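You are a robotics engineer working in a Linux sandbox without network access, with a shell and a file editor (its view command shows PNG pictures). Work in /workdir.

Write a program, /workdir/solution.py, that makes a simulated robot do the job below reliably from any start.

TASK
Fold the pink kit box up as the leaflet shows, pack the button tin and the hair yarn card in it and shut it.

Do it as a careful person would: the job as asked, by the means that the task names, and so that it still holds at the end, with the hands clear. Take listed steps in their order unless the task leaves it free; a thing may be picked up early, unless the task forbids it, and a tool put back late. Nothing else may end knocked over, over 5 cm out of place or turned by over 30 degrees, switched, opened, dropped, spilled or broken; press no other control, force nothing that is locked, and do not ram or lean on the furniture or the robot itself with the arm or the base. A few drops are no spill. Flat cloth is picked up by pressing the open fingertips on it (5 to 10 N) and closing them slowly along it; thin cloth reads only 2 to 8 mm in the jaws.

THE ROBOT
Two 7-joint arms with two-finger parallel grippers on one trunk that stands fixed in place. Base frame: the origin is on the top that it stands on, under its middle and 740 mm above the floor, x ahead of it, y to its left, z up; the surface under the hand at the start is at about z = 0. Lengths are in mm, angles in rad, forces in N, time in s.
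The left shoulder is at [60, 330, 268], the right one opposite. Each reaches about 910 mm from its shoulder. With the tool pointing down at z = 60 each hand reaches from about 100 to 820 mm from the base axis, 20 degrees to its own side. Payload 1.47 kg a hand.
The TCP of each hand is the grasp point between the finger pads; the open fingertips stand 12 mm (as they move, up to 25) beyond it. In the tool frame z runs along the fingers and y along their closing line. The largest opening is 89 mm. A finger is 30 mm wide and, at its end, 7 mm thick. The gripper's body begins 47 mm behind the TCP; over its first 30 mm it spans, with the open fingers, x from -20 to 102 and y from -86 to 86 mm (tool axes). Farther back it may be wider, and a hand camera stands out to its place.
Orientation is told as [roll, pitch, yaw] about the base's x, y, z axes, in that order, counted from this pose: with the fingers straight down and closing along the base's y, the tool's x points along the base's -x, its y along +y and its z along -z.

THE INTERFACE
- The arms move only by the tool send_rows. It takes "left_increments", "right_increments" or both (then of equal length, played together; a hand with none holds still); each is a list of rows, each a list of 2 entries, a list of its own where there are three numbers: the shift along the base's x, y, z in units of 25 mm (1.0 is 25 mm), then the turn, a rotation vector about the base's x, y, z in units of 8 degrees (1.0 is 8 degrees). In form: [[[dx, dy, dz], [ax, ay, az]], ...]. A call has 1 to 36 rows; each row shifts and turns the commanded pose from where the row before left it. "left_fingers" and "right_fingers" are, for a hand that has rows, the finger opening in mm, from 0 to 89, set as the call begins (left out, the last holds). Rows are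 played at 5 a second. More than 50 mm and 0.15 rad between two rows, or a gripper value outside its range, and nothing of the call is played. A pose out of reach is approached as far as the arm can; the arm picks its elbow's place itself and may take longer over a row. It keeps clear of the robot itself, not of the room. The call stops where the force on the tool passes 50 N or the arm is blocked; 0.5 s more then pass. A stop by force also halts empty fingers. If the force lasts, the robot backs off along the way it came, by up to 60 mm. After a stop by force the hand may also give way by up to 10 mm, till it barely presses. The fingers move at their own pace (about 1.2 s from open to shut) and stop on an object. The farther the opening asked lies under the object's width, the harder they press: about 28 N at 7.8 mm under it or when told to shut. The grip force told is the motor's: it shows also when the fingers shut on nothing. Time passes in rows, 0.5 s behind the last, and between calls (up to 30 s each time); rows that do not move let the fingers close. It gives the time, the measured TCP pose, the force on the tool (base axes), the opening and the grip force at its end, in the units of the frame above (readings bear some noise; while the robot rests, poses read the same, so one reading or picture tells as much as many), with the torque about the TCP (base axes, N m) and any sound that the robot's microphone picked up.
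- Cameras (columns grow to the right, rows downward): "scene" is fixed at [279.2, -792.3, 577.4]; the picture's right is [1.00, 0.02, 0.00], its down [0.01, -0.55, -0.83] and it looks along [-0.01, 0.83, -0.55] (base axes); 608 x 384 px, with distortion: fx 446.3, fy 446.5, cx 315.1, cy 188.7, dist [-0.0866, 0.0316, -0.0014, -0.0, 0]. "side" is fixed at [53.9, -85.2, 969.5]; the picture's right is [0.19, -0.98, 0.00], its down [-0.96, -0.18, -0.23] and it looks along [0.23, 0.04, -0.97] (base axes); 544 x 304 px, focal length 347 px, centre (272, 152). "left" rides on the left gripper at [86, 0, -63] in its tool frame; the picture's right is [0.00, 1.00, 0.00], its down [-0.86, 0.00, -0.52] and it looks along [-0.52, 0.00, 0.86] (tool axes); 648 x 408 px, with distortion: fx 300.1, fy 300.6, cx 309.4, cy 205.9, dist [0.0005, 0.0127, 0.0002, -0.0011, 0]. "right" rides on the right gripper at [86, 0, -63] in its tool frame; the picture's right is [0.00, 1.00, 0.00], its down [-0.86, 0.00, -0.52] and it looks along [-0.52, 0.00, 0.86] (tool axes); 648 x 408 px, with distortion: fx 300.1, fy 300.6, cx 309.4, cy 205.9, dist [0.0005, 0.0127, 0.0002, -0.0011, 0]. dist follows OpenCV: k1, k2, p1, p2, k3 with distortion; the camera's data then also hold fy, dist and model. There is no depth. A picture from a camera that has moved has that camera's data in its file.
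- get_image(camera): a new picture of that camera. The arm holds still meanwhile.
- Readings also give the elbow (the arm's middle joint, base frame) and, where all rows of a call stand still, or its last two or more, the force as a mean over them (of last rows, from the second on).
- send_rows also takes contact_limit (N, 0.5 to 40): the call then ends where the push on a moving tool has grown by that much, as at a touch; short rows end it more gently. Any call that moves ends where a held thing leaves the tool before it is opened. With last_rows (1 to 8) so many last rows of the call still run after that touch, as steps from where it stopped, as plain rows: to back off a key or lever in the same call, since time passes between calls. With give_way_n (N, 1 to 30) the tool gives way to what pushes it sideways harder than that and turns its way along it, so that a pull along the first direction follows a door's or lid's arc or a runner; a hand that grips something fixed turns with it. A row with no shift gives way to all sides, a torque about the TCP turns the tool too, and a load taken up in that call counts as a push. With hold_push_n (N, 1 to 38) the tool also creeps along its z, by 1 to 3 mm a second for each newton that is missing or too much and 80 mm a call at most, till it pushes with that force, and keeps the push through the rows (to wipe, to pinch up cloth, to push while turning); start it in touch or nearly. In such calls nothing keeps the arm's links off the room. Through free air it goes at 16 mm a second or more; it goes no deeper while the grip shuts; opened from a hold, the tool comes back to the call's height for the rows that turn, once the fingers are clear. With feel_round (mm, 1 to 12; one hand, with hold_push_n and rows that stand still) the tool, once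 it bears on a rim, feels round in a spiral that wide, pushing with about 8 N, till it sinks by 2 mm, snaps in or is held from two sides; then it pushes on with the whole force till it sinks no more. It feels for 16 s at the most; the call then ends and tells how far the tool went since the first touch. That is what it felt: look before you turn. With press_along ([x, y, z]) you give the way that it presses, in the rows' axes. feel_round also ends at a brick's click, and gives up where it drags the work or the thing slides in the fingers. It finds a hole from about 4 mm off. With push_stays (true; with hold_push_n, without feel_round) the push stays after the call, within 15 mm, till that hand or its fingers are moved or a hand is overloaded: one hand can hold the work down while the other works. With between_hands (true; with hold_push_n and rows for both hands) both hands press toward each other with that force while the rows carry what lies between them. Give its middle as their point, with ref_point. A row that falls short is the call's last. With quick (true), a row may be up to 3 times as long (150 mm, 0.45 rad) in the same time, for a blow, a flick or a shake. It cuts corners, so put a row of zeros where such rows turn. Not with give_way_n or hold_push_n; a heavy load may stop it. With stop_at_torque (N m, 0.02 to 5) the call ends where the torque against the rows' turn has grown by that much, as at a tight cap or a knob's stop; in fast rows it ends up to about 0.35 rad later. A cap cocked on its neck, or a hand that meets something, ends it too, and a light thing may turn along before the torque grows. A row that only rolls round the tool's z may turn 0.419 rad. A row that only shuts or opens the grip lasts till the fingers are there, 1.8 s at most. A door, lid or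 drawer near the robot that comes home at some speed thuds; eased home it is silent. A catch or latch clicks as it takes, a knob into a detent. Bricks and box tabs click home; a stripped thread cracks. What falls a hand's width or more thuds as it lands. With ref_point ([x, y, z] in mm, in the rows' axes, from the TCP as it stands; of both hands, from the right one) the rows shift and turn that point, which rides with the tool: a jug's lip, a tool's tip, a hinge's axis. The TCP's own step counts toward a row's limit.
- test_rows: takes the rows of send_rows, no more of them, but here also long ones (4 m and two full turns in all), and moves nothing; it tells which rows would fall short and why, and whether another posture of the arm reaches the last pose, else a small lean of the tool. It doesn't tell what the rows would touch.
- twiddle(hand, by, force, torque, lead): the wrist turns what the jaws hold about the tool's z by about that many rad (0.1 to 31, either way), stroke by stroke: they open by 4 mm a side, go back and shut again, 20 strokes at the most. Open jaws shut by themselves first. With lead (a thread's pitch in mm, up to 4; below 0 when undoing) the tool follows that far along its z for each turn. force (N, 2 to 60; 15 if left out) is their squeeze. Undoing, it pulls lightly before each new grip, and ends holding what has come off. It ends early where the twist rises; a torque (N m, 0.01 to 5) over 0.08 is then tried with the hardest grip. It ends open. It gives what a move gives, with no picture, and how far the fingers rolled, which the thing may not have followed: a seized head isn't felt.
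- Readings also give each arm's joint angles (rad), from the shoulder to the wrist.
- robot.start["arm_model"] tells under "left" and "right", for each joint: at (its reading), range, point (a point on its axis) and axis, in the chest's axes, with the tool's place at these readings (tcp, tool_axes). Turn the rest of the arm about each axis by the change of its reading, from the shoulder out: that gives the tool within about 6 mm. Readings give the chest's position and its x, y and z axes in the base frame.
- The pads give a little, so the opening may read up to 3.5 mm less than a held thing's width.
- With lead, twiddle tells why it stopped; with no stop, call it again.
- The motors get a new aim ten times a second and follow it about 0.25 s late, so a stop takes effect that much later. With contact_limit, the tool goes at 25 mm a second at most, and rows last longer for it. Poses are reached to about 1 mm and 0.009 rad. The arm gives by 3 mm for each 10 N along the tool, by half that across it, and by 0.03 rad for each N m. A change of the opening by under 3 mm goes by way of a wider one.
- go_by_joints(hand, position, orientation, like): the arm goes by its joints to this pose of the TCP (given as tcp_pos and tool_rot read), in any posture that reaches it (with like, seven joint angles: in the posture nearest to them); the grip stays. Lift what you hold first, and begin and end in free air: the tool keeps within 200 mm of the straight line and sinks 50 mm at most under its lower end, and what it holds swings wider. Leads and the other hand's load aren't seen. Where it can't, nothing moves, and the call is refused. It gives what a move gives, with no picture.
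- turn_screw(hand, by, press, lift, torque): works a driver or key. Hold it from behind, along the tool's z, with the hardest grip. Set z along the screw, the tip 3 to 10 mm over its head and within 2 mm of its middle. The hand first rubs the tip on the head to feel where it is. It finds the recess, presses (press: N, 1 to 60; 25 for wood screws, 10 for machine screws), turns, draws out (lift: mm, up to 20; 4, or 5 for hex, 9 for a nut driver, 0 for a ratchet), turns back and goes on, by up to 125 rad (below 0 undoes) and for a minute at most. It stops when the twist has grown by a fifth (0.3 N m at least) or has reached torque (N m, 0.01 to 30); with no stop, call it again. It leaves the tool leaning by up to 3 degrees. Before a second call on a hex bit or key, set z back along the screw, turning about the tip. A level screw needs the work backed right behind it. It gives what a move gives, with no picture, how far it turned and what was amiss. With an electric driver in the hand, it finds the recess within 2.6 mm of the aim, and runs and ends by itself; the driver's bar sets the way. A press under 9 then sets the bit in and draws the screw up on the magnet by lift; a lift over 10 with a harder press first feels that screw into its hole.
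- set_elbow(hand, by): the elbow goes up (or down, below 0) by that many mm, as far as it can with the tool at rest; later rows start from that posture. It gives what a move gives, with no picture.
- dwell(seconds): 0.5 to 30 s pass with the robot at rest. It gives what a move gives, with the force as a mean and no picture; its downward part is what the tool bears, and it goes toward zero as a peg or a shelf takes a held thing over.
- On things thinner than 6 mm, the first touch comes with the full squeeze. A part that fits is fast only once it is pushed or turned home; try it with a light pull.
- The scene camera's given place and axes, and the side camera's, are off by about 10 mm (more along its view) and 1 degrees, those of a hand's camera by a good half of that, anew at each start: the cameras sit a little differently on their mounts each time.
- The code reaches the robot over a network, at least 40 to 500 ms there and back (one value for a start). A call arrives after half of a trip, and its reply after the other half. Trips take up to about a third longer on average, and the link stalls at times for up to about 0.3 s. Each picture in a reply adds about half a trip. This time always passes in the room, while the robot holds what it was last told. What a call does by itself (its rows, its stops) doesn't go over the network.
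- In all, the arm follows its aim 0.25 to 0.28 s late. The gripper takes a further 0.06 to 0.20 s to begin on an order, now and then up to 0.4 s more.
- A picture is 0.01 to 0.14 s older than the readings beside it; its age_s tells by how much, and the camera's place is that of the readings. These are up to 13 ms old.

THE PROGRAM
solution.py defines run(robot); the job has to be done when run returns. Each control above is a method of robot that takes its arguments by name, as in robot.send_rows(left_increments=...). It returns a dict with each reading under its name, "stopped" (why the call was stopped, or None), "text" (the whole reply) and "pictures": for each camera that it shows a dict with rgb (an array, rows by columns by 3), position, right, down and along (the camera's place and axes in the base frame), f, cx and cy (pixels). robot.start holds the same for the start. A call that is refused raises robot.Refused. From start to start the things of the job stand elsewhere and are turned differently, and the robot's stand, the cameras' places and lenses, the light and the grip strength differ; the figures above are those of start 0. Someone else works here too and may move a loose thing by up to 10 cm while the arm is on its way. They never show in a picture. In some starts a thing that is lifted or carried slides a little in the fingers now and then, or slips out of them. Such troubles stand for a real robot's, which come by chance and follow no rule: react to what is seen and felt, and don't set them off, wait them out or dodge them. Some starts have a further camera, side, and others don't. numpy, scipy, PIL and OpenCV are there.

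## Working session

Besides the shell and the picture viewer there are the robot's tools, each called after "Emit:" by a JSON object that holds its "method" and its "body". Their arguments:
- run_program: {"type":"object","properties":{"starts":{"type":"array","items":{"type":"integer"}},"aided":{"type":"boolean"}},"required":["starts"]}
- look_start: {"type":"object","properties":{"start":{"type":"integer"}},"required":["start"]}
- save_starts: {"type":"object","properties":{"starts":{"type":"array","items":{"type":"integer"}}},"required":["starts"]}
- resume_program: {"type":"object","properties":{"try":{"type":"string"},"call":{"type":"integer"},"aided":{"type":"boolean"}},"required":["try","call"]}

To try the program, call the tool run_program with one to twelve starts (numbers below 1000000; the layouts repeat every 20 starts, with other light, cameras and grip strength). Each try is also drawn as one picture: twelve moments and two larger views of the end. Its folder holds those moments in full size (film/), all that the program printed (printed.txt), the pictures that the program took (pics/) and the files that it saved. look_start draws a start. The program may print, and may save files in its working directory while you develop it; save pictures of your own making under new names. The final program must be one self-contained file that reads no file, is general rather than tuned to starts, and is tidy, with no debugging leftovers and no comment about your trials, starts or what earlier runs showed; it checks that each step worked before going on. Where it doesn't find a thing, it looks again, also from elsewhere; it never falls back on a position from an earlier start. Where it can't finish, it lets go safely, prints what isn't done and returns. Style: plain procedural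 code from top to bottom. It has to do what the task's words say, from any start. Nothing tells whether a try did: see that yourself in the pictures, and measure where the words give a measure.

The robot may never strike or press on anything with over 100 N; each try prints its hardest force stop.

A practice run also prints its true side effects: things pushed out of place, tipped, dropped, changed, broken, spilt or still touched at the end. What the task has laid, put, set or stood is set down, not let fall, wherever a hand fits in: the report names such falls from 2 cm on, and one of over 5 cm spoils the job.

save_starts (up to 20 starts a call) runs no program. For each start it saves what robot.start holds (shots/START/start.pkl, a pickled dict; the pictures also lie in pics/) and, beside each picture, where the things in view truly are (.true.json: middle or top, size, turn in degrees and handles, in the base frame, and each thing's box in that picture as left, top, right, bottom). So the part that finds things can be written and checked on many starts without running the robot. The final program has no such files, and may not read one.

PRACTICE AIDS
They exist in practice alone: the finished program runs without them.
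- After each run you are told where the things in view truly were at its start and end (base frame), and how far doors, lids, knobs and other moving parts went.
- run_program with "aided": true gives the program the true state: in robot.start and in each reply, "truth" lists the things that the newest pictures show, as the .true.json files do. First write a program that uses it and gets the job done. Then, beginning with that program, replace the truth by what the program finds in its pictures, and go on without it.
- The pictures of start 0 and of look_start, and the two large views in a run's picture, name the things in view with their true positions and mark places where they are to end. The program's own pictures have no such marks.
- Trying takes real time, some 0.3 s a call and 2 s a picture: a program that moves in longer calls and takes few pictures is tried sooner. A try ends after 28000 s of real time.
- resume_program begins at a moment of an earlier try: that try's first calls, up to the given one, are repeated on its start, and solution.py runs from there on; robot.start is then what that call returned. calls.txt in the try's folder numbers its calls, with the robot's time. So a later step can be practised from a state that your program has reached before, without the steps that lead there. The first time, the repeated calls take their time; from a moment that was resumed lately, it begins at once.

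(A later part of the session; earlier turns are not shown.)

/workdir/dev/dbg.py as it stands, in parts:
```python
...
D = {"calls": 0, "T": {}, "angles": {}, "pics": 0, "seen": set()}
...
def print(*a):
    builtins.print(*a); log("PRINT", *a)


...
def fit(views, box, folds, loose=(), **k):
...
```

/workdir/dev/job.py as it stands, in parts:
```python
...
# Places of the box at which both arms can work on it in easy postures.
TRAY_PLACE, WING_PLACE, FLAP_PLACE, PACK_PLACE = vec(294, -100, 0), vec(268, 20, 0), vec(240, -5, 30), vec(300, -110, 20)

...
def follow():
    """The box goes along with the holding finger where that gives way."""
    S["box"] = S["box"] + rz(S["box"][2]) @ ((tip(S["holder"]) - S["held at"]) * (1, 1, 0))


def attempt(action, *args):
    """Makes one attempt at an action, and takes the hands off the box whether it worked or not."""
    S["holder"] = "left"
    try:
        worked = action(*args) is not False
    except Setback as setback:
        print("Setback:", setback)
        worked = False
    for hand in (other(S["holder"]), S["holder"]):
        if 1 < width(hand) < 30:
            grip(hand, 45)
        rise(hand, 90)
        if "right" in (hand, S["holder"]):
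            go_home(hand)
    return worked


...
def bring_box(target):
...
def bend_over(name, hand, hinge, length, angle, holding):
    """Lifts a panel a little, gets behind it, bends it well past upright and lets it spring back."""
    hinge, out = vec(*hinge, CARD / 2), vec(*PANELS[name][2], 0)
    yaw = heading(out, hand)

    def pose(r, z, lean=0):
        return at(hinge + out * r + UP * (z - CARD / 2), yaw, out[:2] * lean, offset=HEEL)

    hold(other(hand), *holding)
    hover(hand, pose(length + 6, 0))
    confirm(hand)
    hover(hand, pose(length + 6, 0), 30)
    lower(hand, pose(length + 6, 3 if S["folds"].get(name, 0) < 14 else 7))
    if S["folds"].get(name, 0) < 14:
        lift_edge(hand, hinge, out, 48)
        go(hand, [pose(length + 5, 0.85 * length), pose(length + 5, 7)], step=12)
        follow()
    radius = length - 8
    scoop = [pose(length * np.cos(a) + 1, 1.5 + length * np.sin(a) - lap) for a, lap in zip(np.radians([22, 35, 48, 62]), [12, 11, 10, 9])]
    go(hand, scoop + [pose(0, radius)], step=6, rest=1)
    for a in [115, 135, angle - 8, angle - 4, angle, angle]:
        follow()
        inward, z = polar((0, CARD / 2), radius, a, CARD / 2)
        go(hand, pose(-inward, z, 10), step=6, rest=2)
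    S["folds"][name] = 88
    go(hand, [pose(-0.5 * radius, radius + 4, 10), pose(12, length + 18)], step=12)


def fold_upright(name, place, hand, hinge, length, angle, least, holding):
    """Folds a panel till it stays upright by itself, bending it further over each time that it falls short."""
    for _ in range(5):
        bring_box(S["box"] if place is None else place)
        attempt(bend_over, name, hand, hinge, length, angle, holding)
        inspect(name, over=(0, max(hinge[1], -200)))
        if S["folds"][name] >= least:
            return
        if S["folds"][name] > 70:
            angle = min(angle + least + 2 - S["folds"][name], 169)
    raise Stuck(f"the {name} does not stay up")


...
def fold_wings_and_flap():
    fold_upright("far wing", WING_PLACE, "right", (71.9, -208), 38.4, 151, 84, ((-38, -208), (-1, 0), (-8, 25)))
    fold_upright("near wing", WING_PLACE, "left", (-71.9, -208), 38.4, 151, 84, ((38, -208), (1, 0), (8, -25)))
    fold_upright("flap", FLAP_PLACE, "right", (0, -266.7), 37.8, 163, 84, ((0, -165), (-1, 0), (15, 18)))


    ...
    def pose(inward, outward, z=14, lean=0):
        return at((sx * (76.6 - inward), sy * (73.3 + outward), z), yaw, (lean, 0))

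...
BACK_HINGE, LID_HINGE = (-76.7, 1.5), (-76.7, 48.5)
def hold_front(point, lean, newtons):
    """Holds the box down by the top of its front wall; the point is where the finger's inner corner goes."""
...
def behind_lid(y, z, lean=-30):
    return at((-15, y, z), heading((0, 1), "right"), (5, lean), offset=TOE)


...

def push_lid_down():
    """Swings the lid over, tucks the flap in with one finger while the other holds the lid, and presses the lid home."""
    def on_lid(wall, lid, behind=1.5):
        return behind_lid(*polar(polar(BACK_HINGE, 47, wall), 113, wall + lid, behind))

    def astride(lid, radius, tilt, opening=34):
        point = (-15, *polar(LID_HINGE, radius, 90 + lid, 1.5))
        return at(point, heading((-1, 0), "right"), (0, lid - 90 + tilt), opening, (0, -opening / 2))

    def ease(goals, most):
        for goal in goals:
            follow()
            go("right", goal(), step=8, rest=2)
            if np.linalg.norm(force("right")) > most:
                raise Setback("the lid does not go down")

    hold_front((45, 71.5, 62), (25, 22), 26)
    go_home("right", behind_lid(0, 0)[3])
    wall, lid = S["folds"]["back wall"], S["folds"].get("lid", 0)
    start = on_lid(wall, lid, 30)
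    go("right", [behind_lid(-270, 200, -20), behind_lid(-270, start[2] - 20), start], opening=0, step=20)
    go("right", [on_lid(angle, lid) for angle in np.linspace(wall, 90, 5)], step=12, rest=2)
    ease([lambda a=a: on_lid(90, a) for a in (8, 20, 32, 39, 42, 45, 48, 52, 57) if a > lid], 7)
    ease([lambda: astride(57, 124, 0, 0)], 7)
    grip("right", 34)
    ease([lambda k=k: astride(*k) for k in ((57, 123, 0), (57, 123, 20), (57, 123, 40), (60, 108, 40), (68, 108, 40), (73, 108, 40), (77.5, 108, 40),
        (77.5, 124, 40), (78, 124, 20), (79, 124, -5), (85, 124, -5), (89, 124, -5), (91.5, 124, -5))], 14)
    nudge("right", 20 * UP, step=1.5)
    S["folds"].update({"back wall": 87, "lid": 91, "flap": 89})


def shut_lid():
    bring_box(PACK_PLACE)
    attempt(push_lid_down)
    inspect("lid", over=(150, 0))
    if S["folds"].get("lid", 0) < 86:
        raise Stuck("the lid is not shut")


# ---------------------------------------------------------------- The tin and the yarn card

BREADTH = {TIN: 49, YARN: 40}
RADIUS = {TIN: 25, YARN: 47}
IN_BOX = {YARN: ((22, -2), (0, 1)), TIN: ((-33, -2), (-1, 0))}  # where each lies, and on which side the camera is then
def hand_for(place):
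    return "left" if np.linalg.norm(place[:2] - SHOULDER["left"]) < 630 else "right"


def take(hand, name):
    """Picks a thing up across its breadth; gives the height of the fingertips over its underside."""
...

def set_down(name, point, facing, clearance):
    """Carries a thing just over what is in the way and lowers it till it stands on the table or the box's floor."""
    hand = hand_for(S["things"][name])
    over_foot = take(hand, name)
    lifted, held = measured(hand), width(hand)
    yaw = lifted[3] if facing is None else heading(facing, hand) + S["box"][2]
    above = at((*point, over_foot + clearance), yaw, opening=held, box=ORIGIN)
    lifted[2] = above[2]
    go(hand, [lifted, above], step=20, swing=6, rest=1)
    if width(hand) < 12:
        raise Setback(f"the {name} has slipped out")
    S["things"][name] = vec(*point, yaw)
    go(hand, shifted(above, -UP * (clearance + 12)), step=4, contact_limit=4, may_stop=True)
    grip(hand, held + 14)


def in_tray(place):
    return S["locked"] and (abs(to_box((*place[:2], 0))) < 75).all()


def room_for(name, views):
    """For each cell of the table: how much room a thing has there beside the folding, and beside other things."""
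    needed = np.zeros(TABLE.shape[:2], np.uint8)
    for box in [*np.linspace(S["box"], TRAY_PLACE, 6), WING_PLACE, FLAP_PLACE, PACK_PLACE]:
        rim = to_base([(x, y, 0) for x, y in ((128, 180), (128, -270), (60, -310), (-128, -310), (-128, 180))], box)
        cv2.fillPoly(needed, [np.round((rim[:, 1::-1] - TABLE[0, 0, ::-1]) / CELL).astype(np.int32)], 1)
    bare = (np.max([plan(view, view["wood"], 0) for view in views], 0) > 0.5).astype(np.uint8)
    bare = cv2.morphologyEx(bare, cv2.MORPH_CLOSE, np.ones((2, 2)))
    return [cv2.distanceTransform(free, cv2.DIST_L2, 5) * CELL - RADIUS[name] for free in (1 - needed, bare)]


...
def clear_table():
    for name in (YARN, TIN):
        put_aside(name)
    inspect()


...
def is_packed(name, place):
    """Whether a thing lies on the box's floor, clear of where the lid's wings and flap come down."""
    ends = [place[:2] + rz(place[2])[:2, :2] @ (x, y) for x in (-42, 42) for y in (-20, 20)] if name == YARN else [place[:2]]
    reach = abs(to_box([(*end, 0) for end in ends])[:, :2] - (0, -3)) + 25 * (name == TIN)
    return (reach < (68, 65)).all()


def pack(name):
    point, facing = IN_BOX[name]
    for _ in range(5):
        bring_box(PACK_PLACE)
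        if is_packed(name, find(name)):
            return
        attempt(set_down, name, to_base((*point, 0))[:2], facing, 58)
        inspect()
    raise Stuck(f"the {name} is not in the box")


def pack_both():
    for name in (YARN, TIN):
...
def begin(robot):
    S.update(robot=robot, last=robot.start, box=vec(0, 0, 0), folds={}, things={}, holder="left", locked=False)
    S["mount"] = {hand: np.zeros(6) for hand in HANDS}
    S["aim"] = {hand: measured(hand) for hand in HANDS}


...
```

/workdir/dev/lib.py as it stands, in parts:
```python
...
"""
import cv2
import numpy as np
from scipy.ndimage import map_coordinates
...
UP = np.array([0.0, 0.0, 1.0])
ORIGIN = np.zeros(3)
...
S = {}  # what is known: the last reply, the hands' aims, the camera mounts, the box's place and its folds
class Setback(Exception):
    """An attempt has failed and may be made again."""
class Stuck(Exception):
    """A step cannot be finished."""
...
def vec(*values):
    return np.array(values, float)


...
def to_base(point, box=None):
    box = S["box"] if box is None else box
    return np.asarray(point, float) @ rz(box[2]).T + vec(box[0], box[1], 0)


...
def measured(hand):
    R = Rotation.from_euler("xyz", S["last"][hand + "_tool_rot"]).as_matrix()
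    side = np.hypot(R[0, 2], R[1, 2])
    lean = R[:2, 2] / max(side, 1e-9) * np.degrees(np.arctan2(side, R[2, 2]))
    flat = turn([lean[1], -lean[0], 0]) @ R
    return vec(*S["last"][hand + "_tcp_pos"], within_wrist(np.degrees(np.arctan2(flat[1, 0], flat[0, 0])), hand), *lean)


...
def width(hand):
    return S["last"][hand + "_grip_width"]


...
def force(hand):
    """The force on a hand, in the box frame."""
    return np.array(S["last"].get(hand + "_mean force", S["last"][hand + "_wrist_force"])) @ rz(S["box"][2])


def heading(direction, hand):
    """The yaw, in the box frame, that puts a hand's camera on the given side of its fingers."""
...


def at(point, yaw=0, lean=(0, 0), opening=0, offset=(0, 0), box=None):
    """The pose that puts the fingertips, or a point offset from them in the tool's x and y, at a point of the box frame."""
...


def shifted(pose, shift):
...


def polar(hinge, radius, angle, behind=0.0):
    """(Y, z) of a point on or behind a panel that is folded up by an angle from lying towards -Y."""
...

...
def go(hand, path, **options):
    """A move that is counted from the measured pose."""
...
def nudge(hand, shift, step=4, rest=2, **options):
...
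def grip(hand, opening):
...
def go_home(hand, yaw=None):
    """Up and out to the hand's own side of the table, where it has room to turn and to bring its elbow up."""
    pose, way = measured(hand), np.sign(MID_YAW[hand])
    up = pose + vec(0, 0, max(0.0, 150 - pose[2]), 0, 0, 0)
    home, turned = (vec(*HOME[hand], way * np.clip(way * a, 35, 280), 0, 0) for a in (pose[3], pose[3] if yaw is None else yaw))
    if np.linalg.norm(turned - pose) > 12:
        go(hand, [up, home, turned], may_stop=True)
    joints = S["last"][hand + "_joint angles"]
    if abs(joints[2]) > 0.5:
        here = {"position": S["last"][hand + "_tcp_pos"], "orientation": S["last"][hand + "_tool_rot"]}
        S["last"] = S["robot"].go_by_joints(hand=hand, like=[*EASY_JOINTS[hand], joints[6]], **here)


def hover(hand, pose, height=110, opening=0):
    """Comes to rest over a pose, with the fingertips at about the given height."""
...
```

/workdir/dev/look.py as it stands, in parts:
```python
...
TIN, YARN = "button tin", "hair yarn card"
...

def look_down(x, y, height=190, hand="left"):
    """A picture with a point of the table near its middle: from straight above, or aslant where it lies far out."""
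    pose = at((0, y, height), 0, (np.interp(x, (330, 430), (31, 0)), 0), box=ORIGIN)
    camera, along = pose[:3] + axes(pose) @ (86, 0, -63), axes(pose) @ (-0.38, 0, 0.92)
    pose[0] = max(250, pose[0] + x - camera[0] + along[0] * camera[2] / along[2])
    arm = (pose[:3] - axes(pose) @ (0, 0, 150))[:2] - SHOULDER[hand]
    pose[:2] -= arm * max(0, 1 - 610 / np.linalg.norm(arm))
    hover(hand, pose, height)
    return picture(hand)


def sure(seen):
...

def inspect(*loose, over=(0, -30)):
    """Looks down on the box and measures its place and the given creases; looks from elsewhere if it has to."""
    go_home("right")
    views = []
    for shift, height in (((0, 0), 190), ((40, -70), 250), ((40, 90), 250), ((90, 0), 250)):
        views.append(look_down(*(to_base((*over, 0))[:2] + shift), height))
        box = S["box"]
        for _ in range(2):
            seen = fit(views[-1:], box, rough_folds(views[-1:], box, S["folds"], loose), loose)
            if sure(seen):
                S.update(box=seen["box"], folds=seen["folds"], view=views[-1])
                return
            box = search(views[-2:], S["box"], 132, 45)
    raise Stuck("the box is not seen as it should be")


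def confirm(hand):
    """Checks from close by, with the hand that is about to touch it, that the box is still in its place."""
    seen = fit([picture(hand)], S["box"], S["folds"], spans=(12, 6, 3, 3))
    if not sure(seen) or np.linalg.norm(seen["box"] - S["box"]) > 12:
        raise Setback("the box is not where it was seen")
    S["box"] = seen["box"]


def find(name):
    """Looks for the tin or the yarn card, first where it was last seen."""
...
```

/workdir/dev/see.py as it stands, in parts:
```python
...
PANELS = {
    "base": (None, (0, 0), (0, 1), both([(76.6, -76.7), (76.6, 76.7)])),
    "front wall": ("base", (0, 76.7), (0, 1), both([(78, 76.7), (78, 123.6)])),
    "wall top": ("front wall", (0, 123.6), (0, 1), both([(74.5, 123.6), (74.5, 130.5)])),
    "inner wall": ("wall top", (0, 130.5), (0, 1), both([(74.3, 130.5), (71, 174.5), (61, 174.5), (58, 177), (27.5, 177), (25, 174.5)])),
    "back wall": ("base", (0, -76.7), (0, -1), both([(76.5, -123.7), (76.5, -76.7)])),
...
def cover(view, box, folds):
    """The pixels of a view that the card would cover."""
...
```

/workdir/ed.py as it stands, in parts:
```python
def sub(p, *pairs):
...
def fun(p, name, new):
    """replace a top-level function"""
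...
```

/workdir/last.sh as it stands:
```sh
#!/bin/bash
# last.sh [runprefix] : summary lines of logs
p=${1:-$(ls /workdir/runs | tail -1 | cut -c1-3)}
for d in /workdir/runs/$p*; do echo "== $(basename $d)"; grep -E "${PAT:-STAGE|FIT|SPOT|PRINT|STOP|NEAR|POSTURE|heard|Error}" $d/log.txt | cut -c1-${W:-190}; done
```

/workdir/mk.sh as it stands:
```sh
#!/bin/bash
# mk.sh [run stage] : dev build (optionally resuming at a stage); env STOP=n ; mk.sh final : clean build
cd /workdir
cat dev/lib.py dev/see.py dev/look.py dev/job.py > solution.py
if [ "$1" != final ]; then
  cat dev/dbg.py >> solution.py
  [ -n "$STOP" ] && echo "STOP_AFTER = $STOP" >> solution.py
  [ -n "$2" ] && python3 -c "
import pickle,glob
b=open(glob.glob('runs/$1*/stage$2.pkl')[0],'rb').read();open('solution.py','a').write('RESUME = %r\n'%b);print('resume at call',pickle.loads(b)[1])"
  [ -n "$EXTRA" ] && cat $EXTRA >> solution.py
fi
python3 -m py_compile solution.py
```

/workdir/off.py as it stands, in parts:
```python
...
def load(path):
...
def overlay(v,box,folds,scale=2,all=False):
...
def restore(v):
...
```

View /workdir/runs/047_start7/film.png

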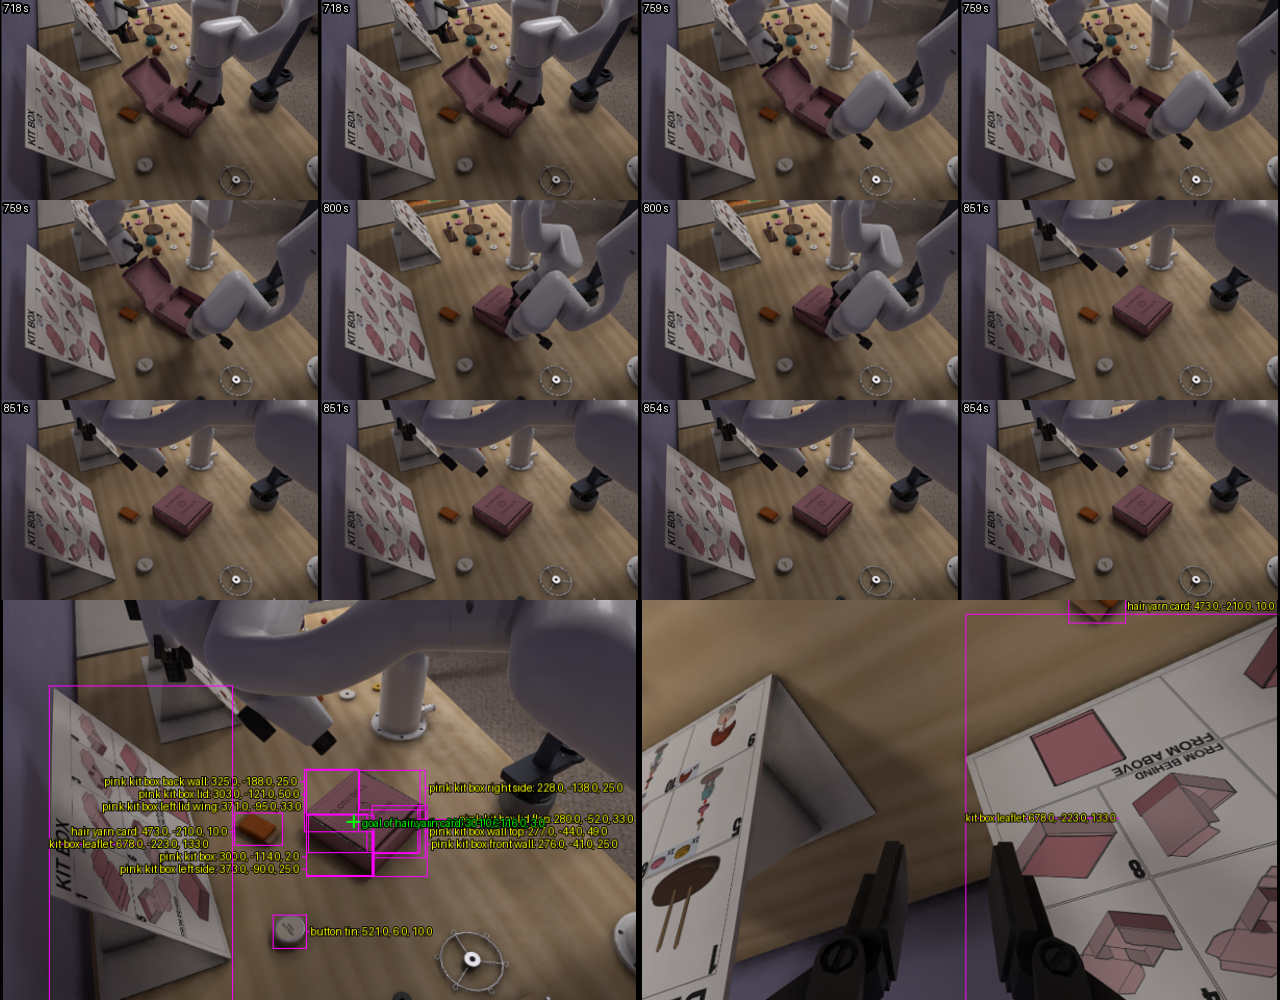

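```bash
cd /workdir; python3 - <<'E'
exec(open('/workdir/ed.py').read())
fun('job','push_lid_down','''
def push_lid_down():
    """Swings the lid over, tucks the flap in with one finger while the other holds the lid, and presses the lid home."""
    def on_lid(wall, lid, behind=1.5):
        return behind_lid(*polar(polar(BACK_HINGE, 47, wall), 113, wall + lid, behind))

    def astride(lid, radius, tilt, opening=34):
        point = (-22, *polar(LID_HINGE, radius, 90 + lid, 1.5))
        return at(point, heading((-1, 0), "right"), (-3, lid - 90 + tilt), opening, (0, -opening / 2))

    def ease(pose, *stages):
        for stage in stages:
            follow()
            go("right", pose(*stage), step=8, rest=2)
            if np.linalg.norm(force("right")) > 8:
                raise Setback("the lid does not go down")

    hold_front((45, 71.5, 62), (25, 20), 22)
    go_home("right", behind_lid(0, 0)[3])
    wall, lid = S["folds"]["back wall"], min(S["folds"].get("lid", 0), 57)
    start = on_lid(wall, lid, 30)
    go("right", [behind_lid(-270, 210, -20), behind_lid(min(-270 + 3 * lid, start[1]), 210), start], opening=0, step=20)
    go("right", [on_lid(angle, lid) for angle in np.linspace(wall, 90, 5)], step=12, rest=2)
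    ease(on_lid, *[(90, angle) for angle in (8, 20, 32, 39, 42, 45, 48, 52, 57) if angle > lid])
    ease(astride, (57, 124, 0, 0))
    grip("right", 34)
    ease(astride, (57, 123, 0), (57, 123, 40), (60, 109, 40), (68, 108, 40), (73, 108, 40), (77.5, 108, 40))
    ease(astride, (77.5, 124, 40), (79, 124, -5), (85, 124, -5), (89, 124, -5), (91.5, 124, -5))
    nudge("right", 21 * UP, step=1.5)
    S["folds"].update({"back wall": 87, "lid": 91, "flap": 89})
''')
fun('job','shut_lid','''
def shut_lid():
    for _ in range(4):
        bring_box(PACK_PLACE)
        attempt(push_lid_down)
        S["last"] = S["robot"].dwell(seconds=5)
        inspect("back wall", "lid", over=(130, 0))
        if S["folds"]["back wall"] + S["folds"]["lid"] > 173:
            return
    raise Stuck("the lid does not stay shut")
''')
fun('job','set_down','''
def set_down(name, point, facing, clearance):
    """Carries a thing just over what is in the way and lowers it till it stands; takes it back if the place is not free."""
    hand = hand_for(S["things"][name])
    over_foot = take(hand, name)
    picked, held = measured(hand), width(hand)
    yaw = picked[3] if facing is None else heading(facing, hand) + S["box"][2]
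    S["fallen"].add(name)
    for goal in (at((*point, over_foot), yaw, opening=held, box=ORIGIN), picked):
        above, lifted = shifted(goal, clearance * UP), measured(hand)
        lifted[2] = above[2]
        go(hand, [lifted, above], step=20, swing=6, rest=2, may_stop=True)
        if width(hand) > held - 6:
            go(hand, shifted(measured(hand), -UP * (clearance + 10)), step=4, contact_limit=4, may_stop=True)
        S["things"][name] = measured(hand)[[0, 1, 3]]
        if width(hand) < held - 6:
            raise Setback(f"the {name} has slipped out")
        if measured(hand)[2] < goal[2] + 15:
            break
    grip(hand, held + 14)
    S["fallen"].remove(name)
''')
fun('job','pack','''
def pack(name):
    """Sets a thing down in the box; one that has fallen into it is taken up and set down properly."""
    point, facing = IN_BOX[name]
    for tries in range(6):
        bring_box(PACK_PLACE)
        if is_packed(name, find(name)) and (name not in S["fallen"] or tries > 3):
            return
        attempt(set_down, name, to_base((*point, 0))[:2], facing, 58)
        inspect()
    raise Stuck(f"the {name} is not in the box")
''')
sub('job',
('''    for name in (YARN, TIN):
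        pack(name)''','''    for name in (YARN, TIN, YARN):
        pack(name)'''),
('things={}, holder','things={}, fallen=set(), holder'),
('except Setback as setback:','except (Setback, S["robot"].Refused) as setback:'),
('    S["folds"][name] = 88\n','    S["folds"][name] = angle - 64\n'),
('if S["folds"][name] > 70:','if S["folds"][name] > least - 15:'),
('38.4, 151, 84, ((-38','38.4, 154, 88, ((-38'),
('38.4, 151, 84, ((38','38.4, 154, 88, ((38'),
('37.8, 163, 84,','37.8, FLAP_BEND, 58,'),
('for a in [115, 135, angle - 8, angle - 4, angle, angle]:','for a in [*range(112, int(angle) - 12, 20), angle - 8, angle - 4, angle, angle]:'),
('TRAY_PLACE, WING_PLACE,','FLAP_BEND = 130\nTRAY_PLACE, WING_PLACE,'),
)
fun('see','rough_folds','''
def rough_folds(view, box, folds, loose):
    """The angles of the loose creases at which the card best covers the pink of a view."""
    def score(trial):
        return (cover(view, box, trial) * (view["pink"] - view["wood"])).sum()

    trials = [{**folds, **dict(zip(loose, angles))} for angles in product(range(0, 101, 10), repeat=len(loose))]
    best = max(trials, key=score)
    return best if score(best) > score(folds) + 150 else folds
''')
sub('lib',('import cv2\n','from contextlib import suppress\nfrom itertools import product\n\nimport cv2\n'),
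('''        S["last"] = S["robot"].go_by_joints(''','''        with suppress(S["robot"].Refused):
            S["last"] = S["robot"].go_by_joints('''))
sub('look',('rough_folds(views[-1:], box','rough_folds(views[-1], box'),
('''    hover(hand, pose, height)
''','''    with suppress(Setback):
        hover(hand, pose, height)
'''),
('''    if not sure(seen) or np.linalg.norm(seen["box"] - S["box"]) > 12:
        raise Setback("the box is not where it was seen")
    S["box"] = seen["box"]''','''    if seen["agree"] < 0.65 or np.linalg.norm(seen["box"] - S["box"]) > 12:
        raise Setback("the box is not where it was seen")
    if sure(seen):
        S["box"] = seen["box"]'''))
E
grep -n "behind_lid(min" dev/job.py; cat off.py
```

```text
397:    go("right", [behind_lid(-270, 210, -20), behind_lid(min(-270 + 3 * lid, start[1]), 210), start], opening=0, step=20)
import json,glob,time
exec(''.join(open(f'/workdir/dev/{n}.py').read() for n in ('lib','see','look','job')))
np.set_printoptions(precision=2,suppress=True,linewidth=200)
def load(path):
    path=path.rsplit('.',1)[0] if path.endswith(('.png','.json')) else path
    c=json.load(open(path+'.json'));c['rgb']=cv2.imread(path+'.png')[:,:,::-1].copy()
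    for k in ('position','right','down','along'):c[k]=np.array(c[k])
    c.setdefault('hand',path.split('_')[-1]);c['path']=path
    return tinted(c)
def fresh(): S['mount']={h:np.zeros(6) for h in HANDS}
def overlay(v,box,folds,scale=2,all=False):
    im=cv2.resize(np.clip(v['rgb'][:,:,::-1]*(130/v['rgb'].mean()),0,255).astype(np.uint8),None,fx=scale,fy=scale,interpolation=cv2.INTER_CUBIC)
    n,p,px,no=outline(v,box,folds)
    for q in px: cv2.circle(im,tuple(np.round((q+0.5)*scale-0.5).astype(int)),1,(0,255,0),-1)
    cv2.putText(im,v['path'][-24:],(4,14),0,0.5,(0,255,255))
    return im
fresh()
def restore(v):
    S['mount']={h:np.array(m) for h,m in v['mount'].items()};S['box']=np.array(v['sbox']);S['folds']=dict(v['sfolds']);return v
```

```bash
cd /workdir; python3 - <<'E'
exec(open('/workdir/ed.py').read())
sub('job',('''    def on_lid(wall, lid, behind=1.5):
        return behind_lid(*polar(polar(BACK_HINGE, 47, wall), 113, wall + lid, behind))''','''    def on_lid(wall, lid, behind=1.5, radius=113):
        return behind_lid(*polar(polar(BACK_HINGE, 47, wall), radius, wall + lid, behind))'''),
('''    start = on_lid(wall, lid, 30)
    go("right", [behind_lid(-270, 210, -20), behind_lid(min(-270 + 3 * lid, start[1]), 210), start], opening=0, step=20)
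''','''    go("right", [on_lid(wall, lid, 40, 200), on_lid(wall, lid, 30)], opening=0, step=20)
'''))
E
cat > /tmp/t.py <<'E'
exec(open('/workdir/off.py').read())
for n in (824,826,828):
    v=restore(load(f'/workdir/runs/043_start0/v{n:04d}.png'))
    S['folds'].update({"back wall":87,"lid":91,"flap":89})
    t=time.time();f=rough_folds(v,S['box'],S['folds'],("back wall","lid"));t=time.time()-t
    r=fit([v],S['box'],f,("back wall","lid"))
    print(n,round(t,1),f['back wall'],f['lid'],r['box'],v['tbox'],r['agree'],r['points'],r['doubt'],r['folds']['back wall'],r['folds']['lid'],v['tfolds']['back wall'],v['tfolds']['lid'])
E
python3 /tmp/t.py
cat > /tmp/x.py <<'E'
def run(robot):
    begin(robot); S["locked"] = True
    S["mount"] = {'left': vec(3.744, 6.065, 6.117, 0.03, 0.087, 0.345), 'right': vec(-2.478, 1.436, -2.261, 0.09, 0.054, 0.854)}
    S["last"] = S["robot"].dwell(seconds=0.5)
    S["box"] = D["box"].copy(); S["folds"].update({n: 88 for n in PANELS if n != "base"}); S["folds"].update({"front wall": 90, "wall top": 82, "inner wall": 97, "back wall": 35, "lid": 0})
    inspect()
    global grip
    g0 = grip
    def once(hand, w):
        global grip
        if w == 34:
            grip = g0
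            raise Setback("test abort")
        g0(hand, w)
    grip = once
    shut_lid()
E
EXTRA=/tmp/x.py ./mk.sh
```

```text
824 1.1 90 10 [ 303.88 -110.09   19.83] [302.97863613325546, -110.05438789825993, 19.890234081282824] 0.9767441860465116 84 0.41523267589811325 54.0275112568089 52.207857202727844 52.0 54.6
826 0.8 70 30 [ 304.07 -110.19   20.05] [302.9258809584152, -110.02396533616806, 19.918677544176525] 0.7840909090909091 69 0.5444212588927803 50.747761366416206 52.766714832284755 52.0 54.6
828 1.1 70 30 [ 300.65 -113.44   19.89] [302.9850167374415, -110.03838387112688, 19.90299715073308] 0.8111111111111111 73 0.7223819615940951 76.28895179438344 16.28628935365181 52.0 54.6
```

Emit:
{"method": "resume_program", "body": {"try": "036_start7", "call": 358, "aided": true}}

```text
start 7: the program crashed; ended at 1147 s after 162 calls; force stops 0; side effects: none; picture: runs/048_start7/film.png
truly, at the start (base frame, mm): pink kit box middle [283.0, -113.0, 2.0], turned 166.0 degrees; button tin middle [521.0, 6.0, 10.0], turned 100.0 degrees; pink kit box inside top [283.0, -114.0, 3.0], turned 166.0 degrees; hair yarn card middle [473.0, -210.0, 10.0], turned -64.0 degrees; kit box leaflet middle [678.0, -223.0, 133.0], turned -99.0 degrees; pink kit box inner wall middle [322.0, 36.0, 2.0], turned to 0.0 degrees (shut 90.0, open 0.0); pink kit box wall top middle [315.0, 11.0, 2.0], turned to -0.0 degrees (shut 90.0, open 0.0); pink kit box left lid wing middle [321.0, -327.0, 2.0], turned to 0.0 degrees (shut 90.0, open 0.0); pink kit box left front ear middle [406.0, -38.0, 2.0], turned to -0.0 degrees (shut 90.0, open 0.0); thumb nut middle [440.0, 184.0, 8.0], turned -99.0 degrees; pink kit box front wall middle [308.0, -15.0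, 2.0], turned to -0.0 degrees (shut 90.0, open 0.0); thread guide ring middle [315.0, 189.0, 6.0], turned -99.0 degrees; pink kit box left back ear middle [355.0, -234.0, 2.0], turned to 0.0 degrees (shut 90.0, open 0.0); thick mast rod middle [445.0, 275.0, 54.0], turned -99.0 degrees; spool pin middle [390.0, 283.0, 40.0], turned -99.0 degrees; white mast rod middle [499.0, 266.0, 53.0], turned -99.0 degrees
truly, at the end (base frame, mm): pink kit box middle [304.0, -117.0, 2.0], turned -164.0 degrees; button tin middle [521.0, 6.0, 10.0], turned 100.0 degrees; pink kit box inside top [304.0, -119.0, 3.0], turned -164.0 degrees; hair yarn card middle [473.0, -210.0, 10.0], turned -64.0 degrees; pink kit box left lid wing middle [375.0, -100.0, 34.0], turned to 87.8 degrees (shut 90.0, open 0.0); pink kit box left side middle [377.0, -96.0, 25.0], turned to 90.0 degrees (shut 90.0, open 0.0); pink kit box lid middle [306.0, -124.0, 52.0], turned to 90.2 degrees (shut 90.0, open 0.0); pink kit box wall top middle [283.0, -47.0, 49.0], turned to 80.0 degrees (shut 90.0, open 0.0); pink kit box lid flap middle [286.0, -55.0, 36.0], turned to 88.9 degrees (shut 90.0, open 0.0); pink kit box inner wall middle [284.0, -50.0, 27.0], turned to 99.0 degrees (shut 90.0, open 0.0); pink kit box front wall middle [282.0, -43.0, 25.0], turned to 89.5 degrees (shut 90.0, open 0.0); pink kit box back wall middle [326.0, -192.0, 25.0], turned to 87.1 degrees (shut 90.0, open 0.0); pink kit box right lid wing middle [235.0, -141.0, 34.0], turned to 87.8 degrees (shut 90.0, open 0.0); pink kit box right back ear middle [276.0, -202.0, 25.0], turned to 89.4 degrees (shut 90.0, open 0.0); pink kit box right side middle [230.0, -139.0, 25.0], turned to 90.0 degrees (shut 90.0, open 0.0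); kit box leaflet middle [678.0, -223.0, 133.0], turned -99.0 degrees
truly, parts that move: pink kit box inner wall turns from 90 (shut) to 0 (open) degrees: 0 at the start, 0 to 99 on the way, 99 at the end; pink kit box wall top turns from 90 (shut) to 0 (open) degrees: -0 at the start, -0 to 80.7 on the way, 80 at the end; pink kit box left lid wing turns from 90 (shut) to 0 (open) degrees: 0 at the start, 0 to 88 on the way, 87.8 at the end; pink kit box left front ear turns from 90 (shut) to 0 (open) degrees: -0 at the start, -0 to 89.6 on the way, 89.6 at the end; pink kit box front wall turns from 90 (shut) to 0 (open) degrees: -0 at the start, -0 to 90.5 on the way, 89.5 at the end; pink kit box left back ear turns from 90 (shut) to 0 (open) degrees: 0 at the start, 0 to 90 on the way, 89.4 at the end; pink kit box lid flap turns from 90 (shut) to 0 (open) degrees: 88 at the start, 87.9 to 111.5 on the way, 88.9 at the end; pink kit box left side turns from 90 (shut) to 0 (open) degrees: 90.2 at the start, 90 to 90.2 on the way, 90 at the end
Setback: test abort
Traceback (most recent call last):
  File "solution.py", line 1338, in run
    shut_lid()
    ~~~~~~~~^^
  File "solution.py", line 958, in shut_lid
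    raise Stuck("the lid does not stay shut")
<run_path>.Stuck: the lid does not stay shut
```

```bash
cd /workdir; PAT="FIT|PRINT|NEAR|STOP|leant|POSTURE|lid=|bw=" W=170 ./last.sh | awk 'NR<62 || /FIT/'
```

```text
== 048_start7
[1]    wt=80.7 iw=98.3 fw=89.5 ffe=89.6 flap=88.0 fs=90.2 ns=90.2 fbe=85.7 nbe=86.7 nw=86.4 bw=35.1
  FIT [7] inspect l 300.6 -110.2 19.6 err 2.0 0.5 -0.0 ag 0.88 n144 d0.24 | 
  FIT [11] confirm l 299.6 -111.8 20.0 err 0.5 -0.6 0.3 ag 0.84 n113 d0.18 | 
[14] hold_front/bear_down | l 45.3 84.5 48.6 F 0.5 1.0 1.9 STOP stopped in row 4 (left hand): the force on the tool changed by as much as was asked; the c  
[21] shut_lid/push_lid_down | r -15.4 -90.4 155.3 F 0.4 -0.5 -0.2   lid=6.2 bw=85.8 nbe=89.3 fbe=89.3
[22] push_lid_down/ease | r -15.8 -75.2 153.9 F 0.4 -0.4 -0.0   lid=7.4 bw=90.4
[23] push_lid_down/ease | r -15.1 -53.2 147.9 F -0.0 -0.5 0.4   lid=18.8 nbe=90.0 fbe=90.0
[24] push_lid_down/ease | r -15.8 -31.1 137.5 F 0.0 -0.9 0.1   lid=31.3
[25] push_lid_down/ease | r -14.8 -19.5 130.1 F -0.0 -0.8 0.1   lid=38.3
[26] push_lid_down/ease | r -15.4 -14.7 125.8 F 1.0 -0.6 0.4   lid=41.6
[27] push_lid_down/ease | r -15.9 -10.8 121.8 F -0.0 -0.8 0.5   lid=44.2
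[28] push_lid_down/ease | r -15.2 -6.4 117.6 F -0.4 -0.7 0.8   lid=47.5 nw=87.5 fw=87.5
[29] push_lid_down/ease | r -15.3 -1.7 111.7 F 0.5 -0.3 0.4   lid=51.3
[30] push_lid_down/ease | r -14.6 3.0 104.2 F 0.0 -0.8 0.5   lid=55.9
[31] push_lid_down/ease | r -21.8 26.6 116.9 F 0.1 -0.1 0.5 POSTURE 1.2 -0.7 -0.8 2.9 0.1 0.6 -3.1 z508   lid=56.8
PRINT Setback: test abort
[32] shut_lid/go_home | r 88.6 -339.2 241.8 F 0.7 0.1 -0.1 j 1.0 -0.2 -1.1   fbe=86.9 bw=48.2 nbe=86.9 fw=86.8 lid=29.9
  FIT [39] inspect l 297.5 -113.6 19.5 err -2.0 -0.2 0.7 ag 0.97 n71 d0.47 bw 70.7(48.1)+-2.3 lid 5.2(29.8)+-3.2 | 
  FIT [43] confirm l 300.3 -113.5 19.6 err 0.6 -1.0 0.8 ag 0.98 n111 d0.18 | 
[46] hold_front/bear_down | l 45.0 85.5 48.2 F -0.1 0.6 1.8 STOP stopped in row 4 (left hand): the force on the tool changed by as much as was asked; the c  
[54] shut_lid/push_lid_down | r -16.6 -79.4 154.6 F 0.2 0.4 0.0   lid=36.6 bw=67.6 nbe=88.2 fbe=88.2
[55] push_lid_down/ease | r -16.1 -75.7 152.6 F 0.6 -0.2 -0.2   lid=37.5
[56] push_lid_down/ease | r -14.9 -52.8 148.1 F 0.1 -0.0 0.4   lid=39.7 bw=75.1
[57] push_lid_down/ease | r -15.3 -30.9 137.7 F 0.3 -0.2 0.2   lid=43.5 bw=81.2 nbe=89.0 fbe=89.0
[58] push_lid_down/ease | r -15.1 -20.4 128.7 F 0.1 0.2 0.3   lid=46.3 bw=84.4
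[59] push_lid_down/ease | r -16.1 -15.2 126.7 F 0.6 -0.4 0.3   bw=86.3
[60] push_lid_down/ease | r -15.0 -10.2 121.8 F 0.1 -0.4 0.0   lid=47.7 bw=87.9
[61] push_lid_down/ease | r -15.1 -6.5 117.5 F 0.3 0.1 0.3   lid=49.7 nw=87.5 fw=87.5 bw=88.7
[62] push_lid_down/ease | r -15.6 -0.7 111.9 F 0.5 -0.6 0.5   lid=51.2 bw=90.5 nbe=90.0 fbe=90.0
[63] push_lid_down/ease | r -15.8 3.5 104.2 F 0.7 -0.5 0.5   lid=55.9
[64] push_lid_down/ease | r -20.4 25.3 116.9 F -0.2 -0.6 0.2 POSTURE 1.2 -0.7 -0.8 2.9 0.1 0.6 -3.1 z515   
[65] push_lid_down/grip | r -20.2 25.0 117.0 F 0.0 -0.7 0.2 w34.2 g0.0 POSTURE 1.2 -0.7 -0.8 2.9 0.1 0.6 -3.1 z515   
[66] push_lid_down/ease | r -22.2 40.3 127.2 F -0.3 -0.2 0.5 w34.2 g0.0 POSTURE 1.3 -0.8 -0.9 2.9 -0.0 0.6 -2.9 z503   
[68] push_lid_down/ease | r -21.7 33.0 101.5 F -0.2 1.0 1.1 w34.2 g1.1   flap=105.3 lid=67.0 nbe=89.2 bw=83.3 fbe=89.2
[69] push_lid_down/ease | r -21.5 39.7 85.8 F 0.6 0.3 0.8 w34.4 g0.6   flap=107.6 lid=73.1 bw=85.0
[70] push_lid_down/ease | r -21.5 41.7 74.1 F 0.7 2.0 1.2 w34.4 g1.2   flap=111.5 lid=77.9
[71] push_lid_down/ease | r -22.0 43.2 66.6 F 0.8 0.4 1.0 w34.4 g1.1   lid=80.9 bw=86.1
[72] push_lid_down/ease | r -22.3 59.2 68.7 F -0.3 0.0 0.4 w34.1 g0.2   flap=97.9 lid=77.0 bw=90.3
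[73] push_lid_down/ease | r -22.2 61.6 77.8 F 0.2 -0.2 0.8 w34.1 g0.1   flap=96.9 lid=79.7
[74] push_lid_down/ease | r -22.0 63.6 64.0 F 0.0 0.0 0.6 w34.1 g0.1   flap=94.5 lid=85.2
[75] push_lid_down/ease | r -22.7 63.8 54.2 F 0.1 -0.4 0.3 w34.1 g0.0   flap=90.9 lid=89.4
[76] push_lid_down/ease | r -21.6 64.4 47.5 F 0.1 -0.1 0.4 w34.1 g0.1   flap=88.1 lid=92.2
[77] push_lid_down/nudge | r -21.3 64.4 68.4 F -0.2 -0.0 0.0 w34.1 g0.0   bw=87.7
[81] shut_lid/rise | l 42.6 88.7 79.1 F 1.5 0.2 -0.4   fw=89.5 lid=91.5
  FIT [86] inspect l 298.4 -115.0 18.1 err -2.5 0.5 0.2 ag 0.97 n64 d0.48 bw 86.0(87.2)+-0.9 lid 79.1(91.5)+-1.6 | 
  FIT [90] confirm l 299.2 -115.5 18.1 err -1.9 -0.2 0.2 ag 0.71 n109 d0.31 | 
[93] hold_front/bear_down | l 44.7 83.7 48.8 F 1.1 -0.1 2.3 STOP stopped in row 4 (left hand): the force on the tool changed by as much as was asked; the c  
[102] push_lid_down/ease | r -22.5 26.6 118.8 F 0.2 0.2 -0.1 POSTURE 1.2 -0.7 -0.8 3.0 0.1 0.6 -3.1 z511   
[103] push_lid_down/grip | r -22.5 26.6 118.6 F -0.2 -0.1 0.2 w34.1 g0.1 POSTURE 1.2 -0.7 -0.8 3.0 0.1 0.6 -3.1 z511   
[104] push_lid_down/ease | r -23.2 39.4 125.0 F -0.2 0.3 -0.1 w34.1 g0.0 POSTURE 1.2 -0.7 -0.8 2.9 0.1 0.6 -3.0 z508   
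[113] push_lid_down/ease | r -22.2 64.1 54.2 F 0.2 0.3 0.1 w34.1 g0.0   lid=92.2
[114] push_lid_down/ease | r -21.4 64.8 47.8 F 0.1 0.5 0.6 w34.1 g0.0   lid=93.8
[115] push_lid_down/nudge | r -21.2 63.9 69.1 F 0.1 -0.1 0.0 w34.1 g0.0   lid=91.8
  FIT [124] inspect l 300.0 -116.9 17.4 err -2.5 -0.1 0.5 ag 0.99 n69 d0.47 bw 86.2(87.2)+-0.9 lid 80.0(91.5)+-1.4 | 
  FIT [128] confirm l 301.0 -117.2 17.4 err -1.7 -0.8 0.5 ag 0.74 n124 d0.27 | 
[131] hold_front/bear_down | l 45.3 83.6 48.6 F -1.0 0.4 3.2 STOP stopped in row 4 (left hand): the force on the tool changed by as much as was asked; the c  
[140] push_lid_down/ease | r -21.3 26.6 116.7 F -0.3 0.1 -0.0 POSTURE 1.2 -0.7 -0.8 3.0 0.1 0.6 -3.1 z512   iw=99.0
[141] push_lid_down/grip | r -21.2 26.6 116.5 F -0.1 -0.1 0.2 w33.9 g0.1 POSTURE 1.2 -0.7 -0.8 3.0 0.1 0.6 -3.1 z512   
[142] push_lid_down/ease | r -23.0 40.3 126.9 F -0.2 0.4 -0.1 w33.9 g0.0 POSTURE 1.2 -0.8 -0.8 2.9 0.0 0.6 -2.9 z508   
[144] push_lid_down/ease | r -22.1 33.5 101.6 F 0.1 -0.1 -0.0 w33.9 g0.0   lid=91.1
  FIT [162] inspect l 301.7 -117.7 16.5 err -2.2 0.1 0.2 ag 0.99 n77 d0.48 bw 85.9(87.1)+-0.9 lid 80.0(90.2)+-1.4 | 
```

```bash
cd /workdir; cat > /tmp/t.py <<'E'
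exec(open('/workdir/off.py').read())
ims=[]
for n in (39,86):
    v=restore(load(f'/workdir/runs/048_start7/v{n:04d}.png'))
    print(v['position'],v['along'])
    ims.append(overlay(v,np.array(v['tbox']),{**S['folds'],**v['tfolds']},1.6))
cv2.imwrite('/tmp/o.png',np.vstack(ims))
E
python3 /tmp/t.py
```

```text
[319.2 -69.3 281. ] [ 0.48  0.01 -0.87]
[319.  -72.2 278.5] [ 0.49 -0.   -0.87]
```

View /tmp/o.png

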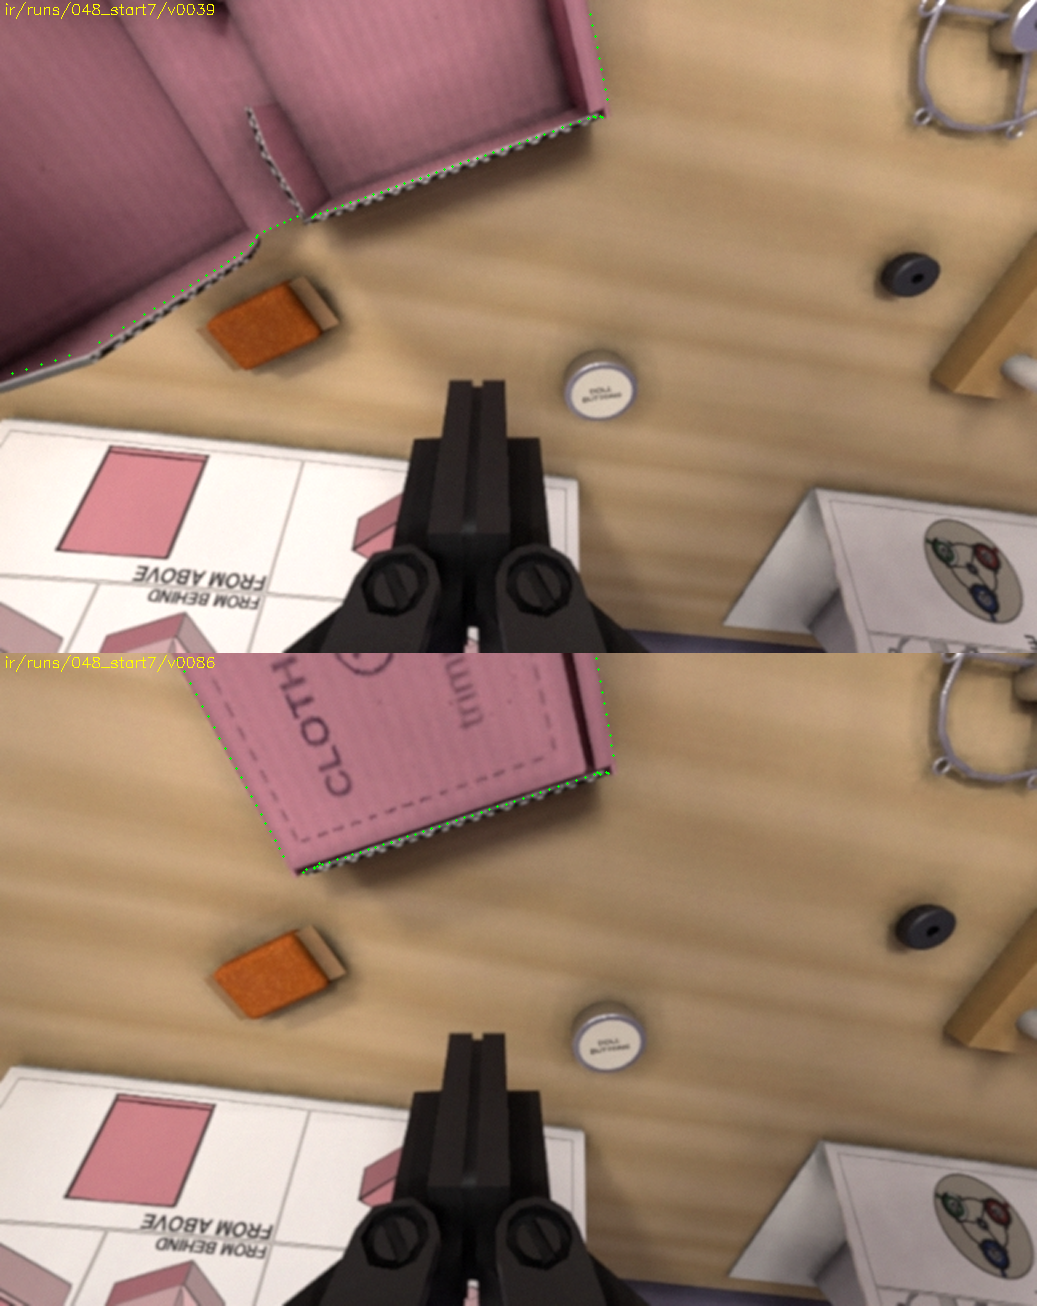

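```bash
cd /workdir; python3 - <<'E'
exec(open('/workdir/ed.py').read())
sub('look',('def look_down(x, y, height=190, hand="left"):','def look_down(x, y, height=190, hand="left", aslant=False):'),
('from straight above, or aslant where it lies far out."""','from straight above, or aslant if asked or far out."""'),
('(np.interp(x, (330, 430), (31, 0)), 0)','(0 if aslant else np.interp(x, (330, 430), (31, 0)), 0)'),
('def inspect(*loose, over=(0, -30)):','def inspect(*loose, over=(0, -30), aslant=False):'),
('+ shift), height))','+ shift), height, aslant=aslant))'))
sub('job',('inspect("back wall", "lid", over=(130, 0))','inspect("back wall", "lid", over=(-60, -40), aslant=True)'),
('vec(300, -110, 20)','vec(335, -85, 10)'),
('''    for box in [*np.linspace(S["box"], TRAY_PLACE, 6), WING_PLACE, FLAP_PLACE, PACK_PLACE]:
        rim = to_base([(x, y, 0) for x, y in ((128, 180), (128, -270), (60, -310), (-128, -310), (-128, 180))], box)
''','''    flat = vec((128, 180, 0), (128, -270, 0), (60, -310, 0), (-128, -310, 0), (-128, 180, 0))
    rims = [to_base(flat, box) for box in [*np.linspace(S["box"], TRAY_PLACE, 6), WING_PLACE]]
    for rim in rims + [to_base(flat * (0.7, 1, 1), box) for box in (FLAP_PLACE, PACK_PLACE)]:
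'''))
E
cat > /tmp/x.py <<'E'
def run(robot):
    begin(robot); S["locked"] = True
    S["mount"] = {'left': vec(3.744, 6.065, 6.117, 0.03, 0.087, 0.345), 'right': vec(-2.478, 1.436, -2.261, 0.09, 0.054, 0.854)}
    S["last"] = S["robot"].dwell(seconds=0.5)
    S["box"] = D["box"].copy(); S["folds"].update({n: 88 for n in PANELS if n != "base"}); S["folds"].update({"front wall": 90, "wall top": 82, "inner wall": 97, "back wall": 35, "lid": 0})
    inspect()
    global grip
    g0 = grip
    def once(hand, w):
        global grip
        if w == 34:
            grip = g0
            raise Setback("test abort")
        g0(hand, w)
    grip = once
    try: shut_lid()
    except Stuck as e: print(e)
E
EXTRA=/tmp/x.py ./mk.sh
```

```text
(no output)
```

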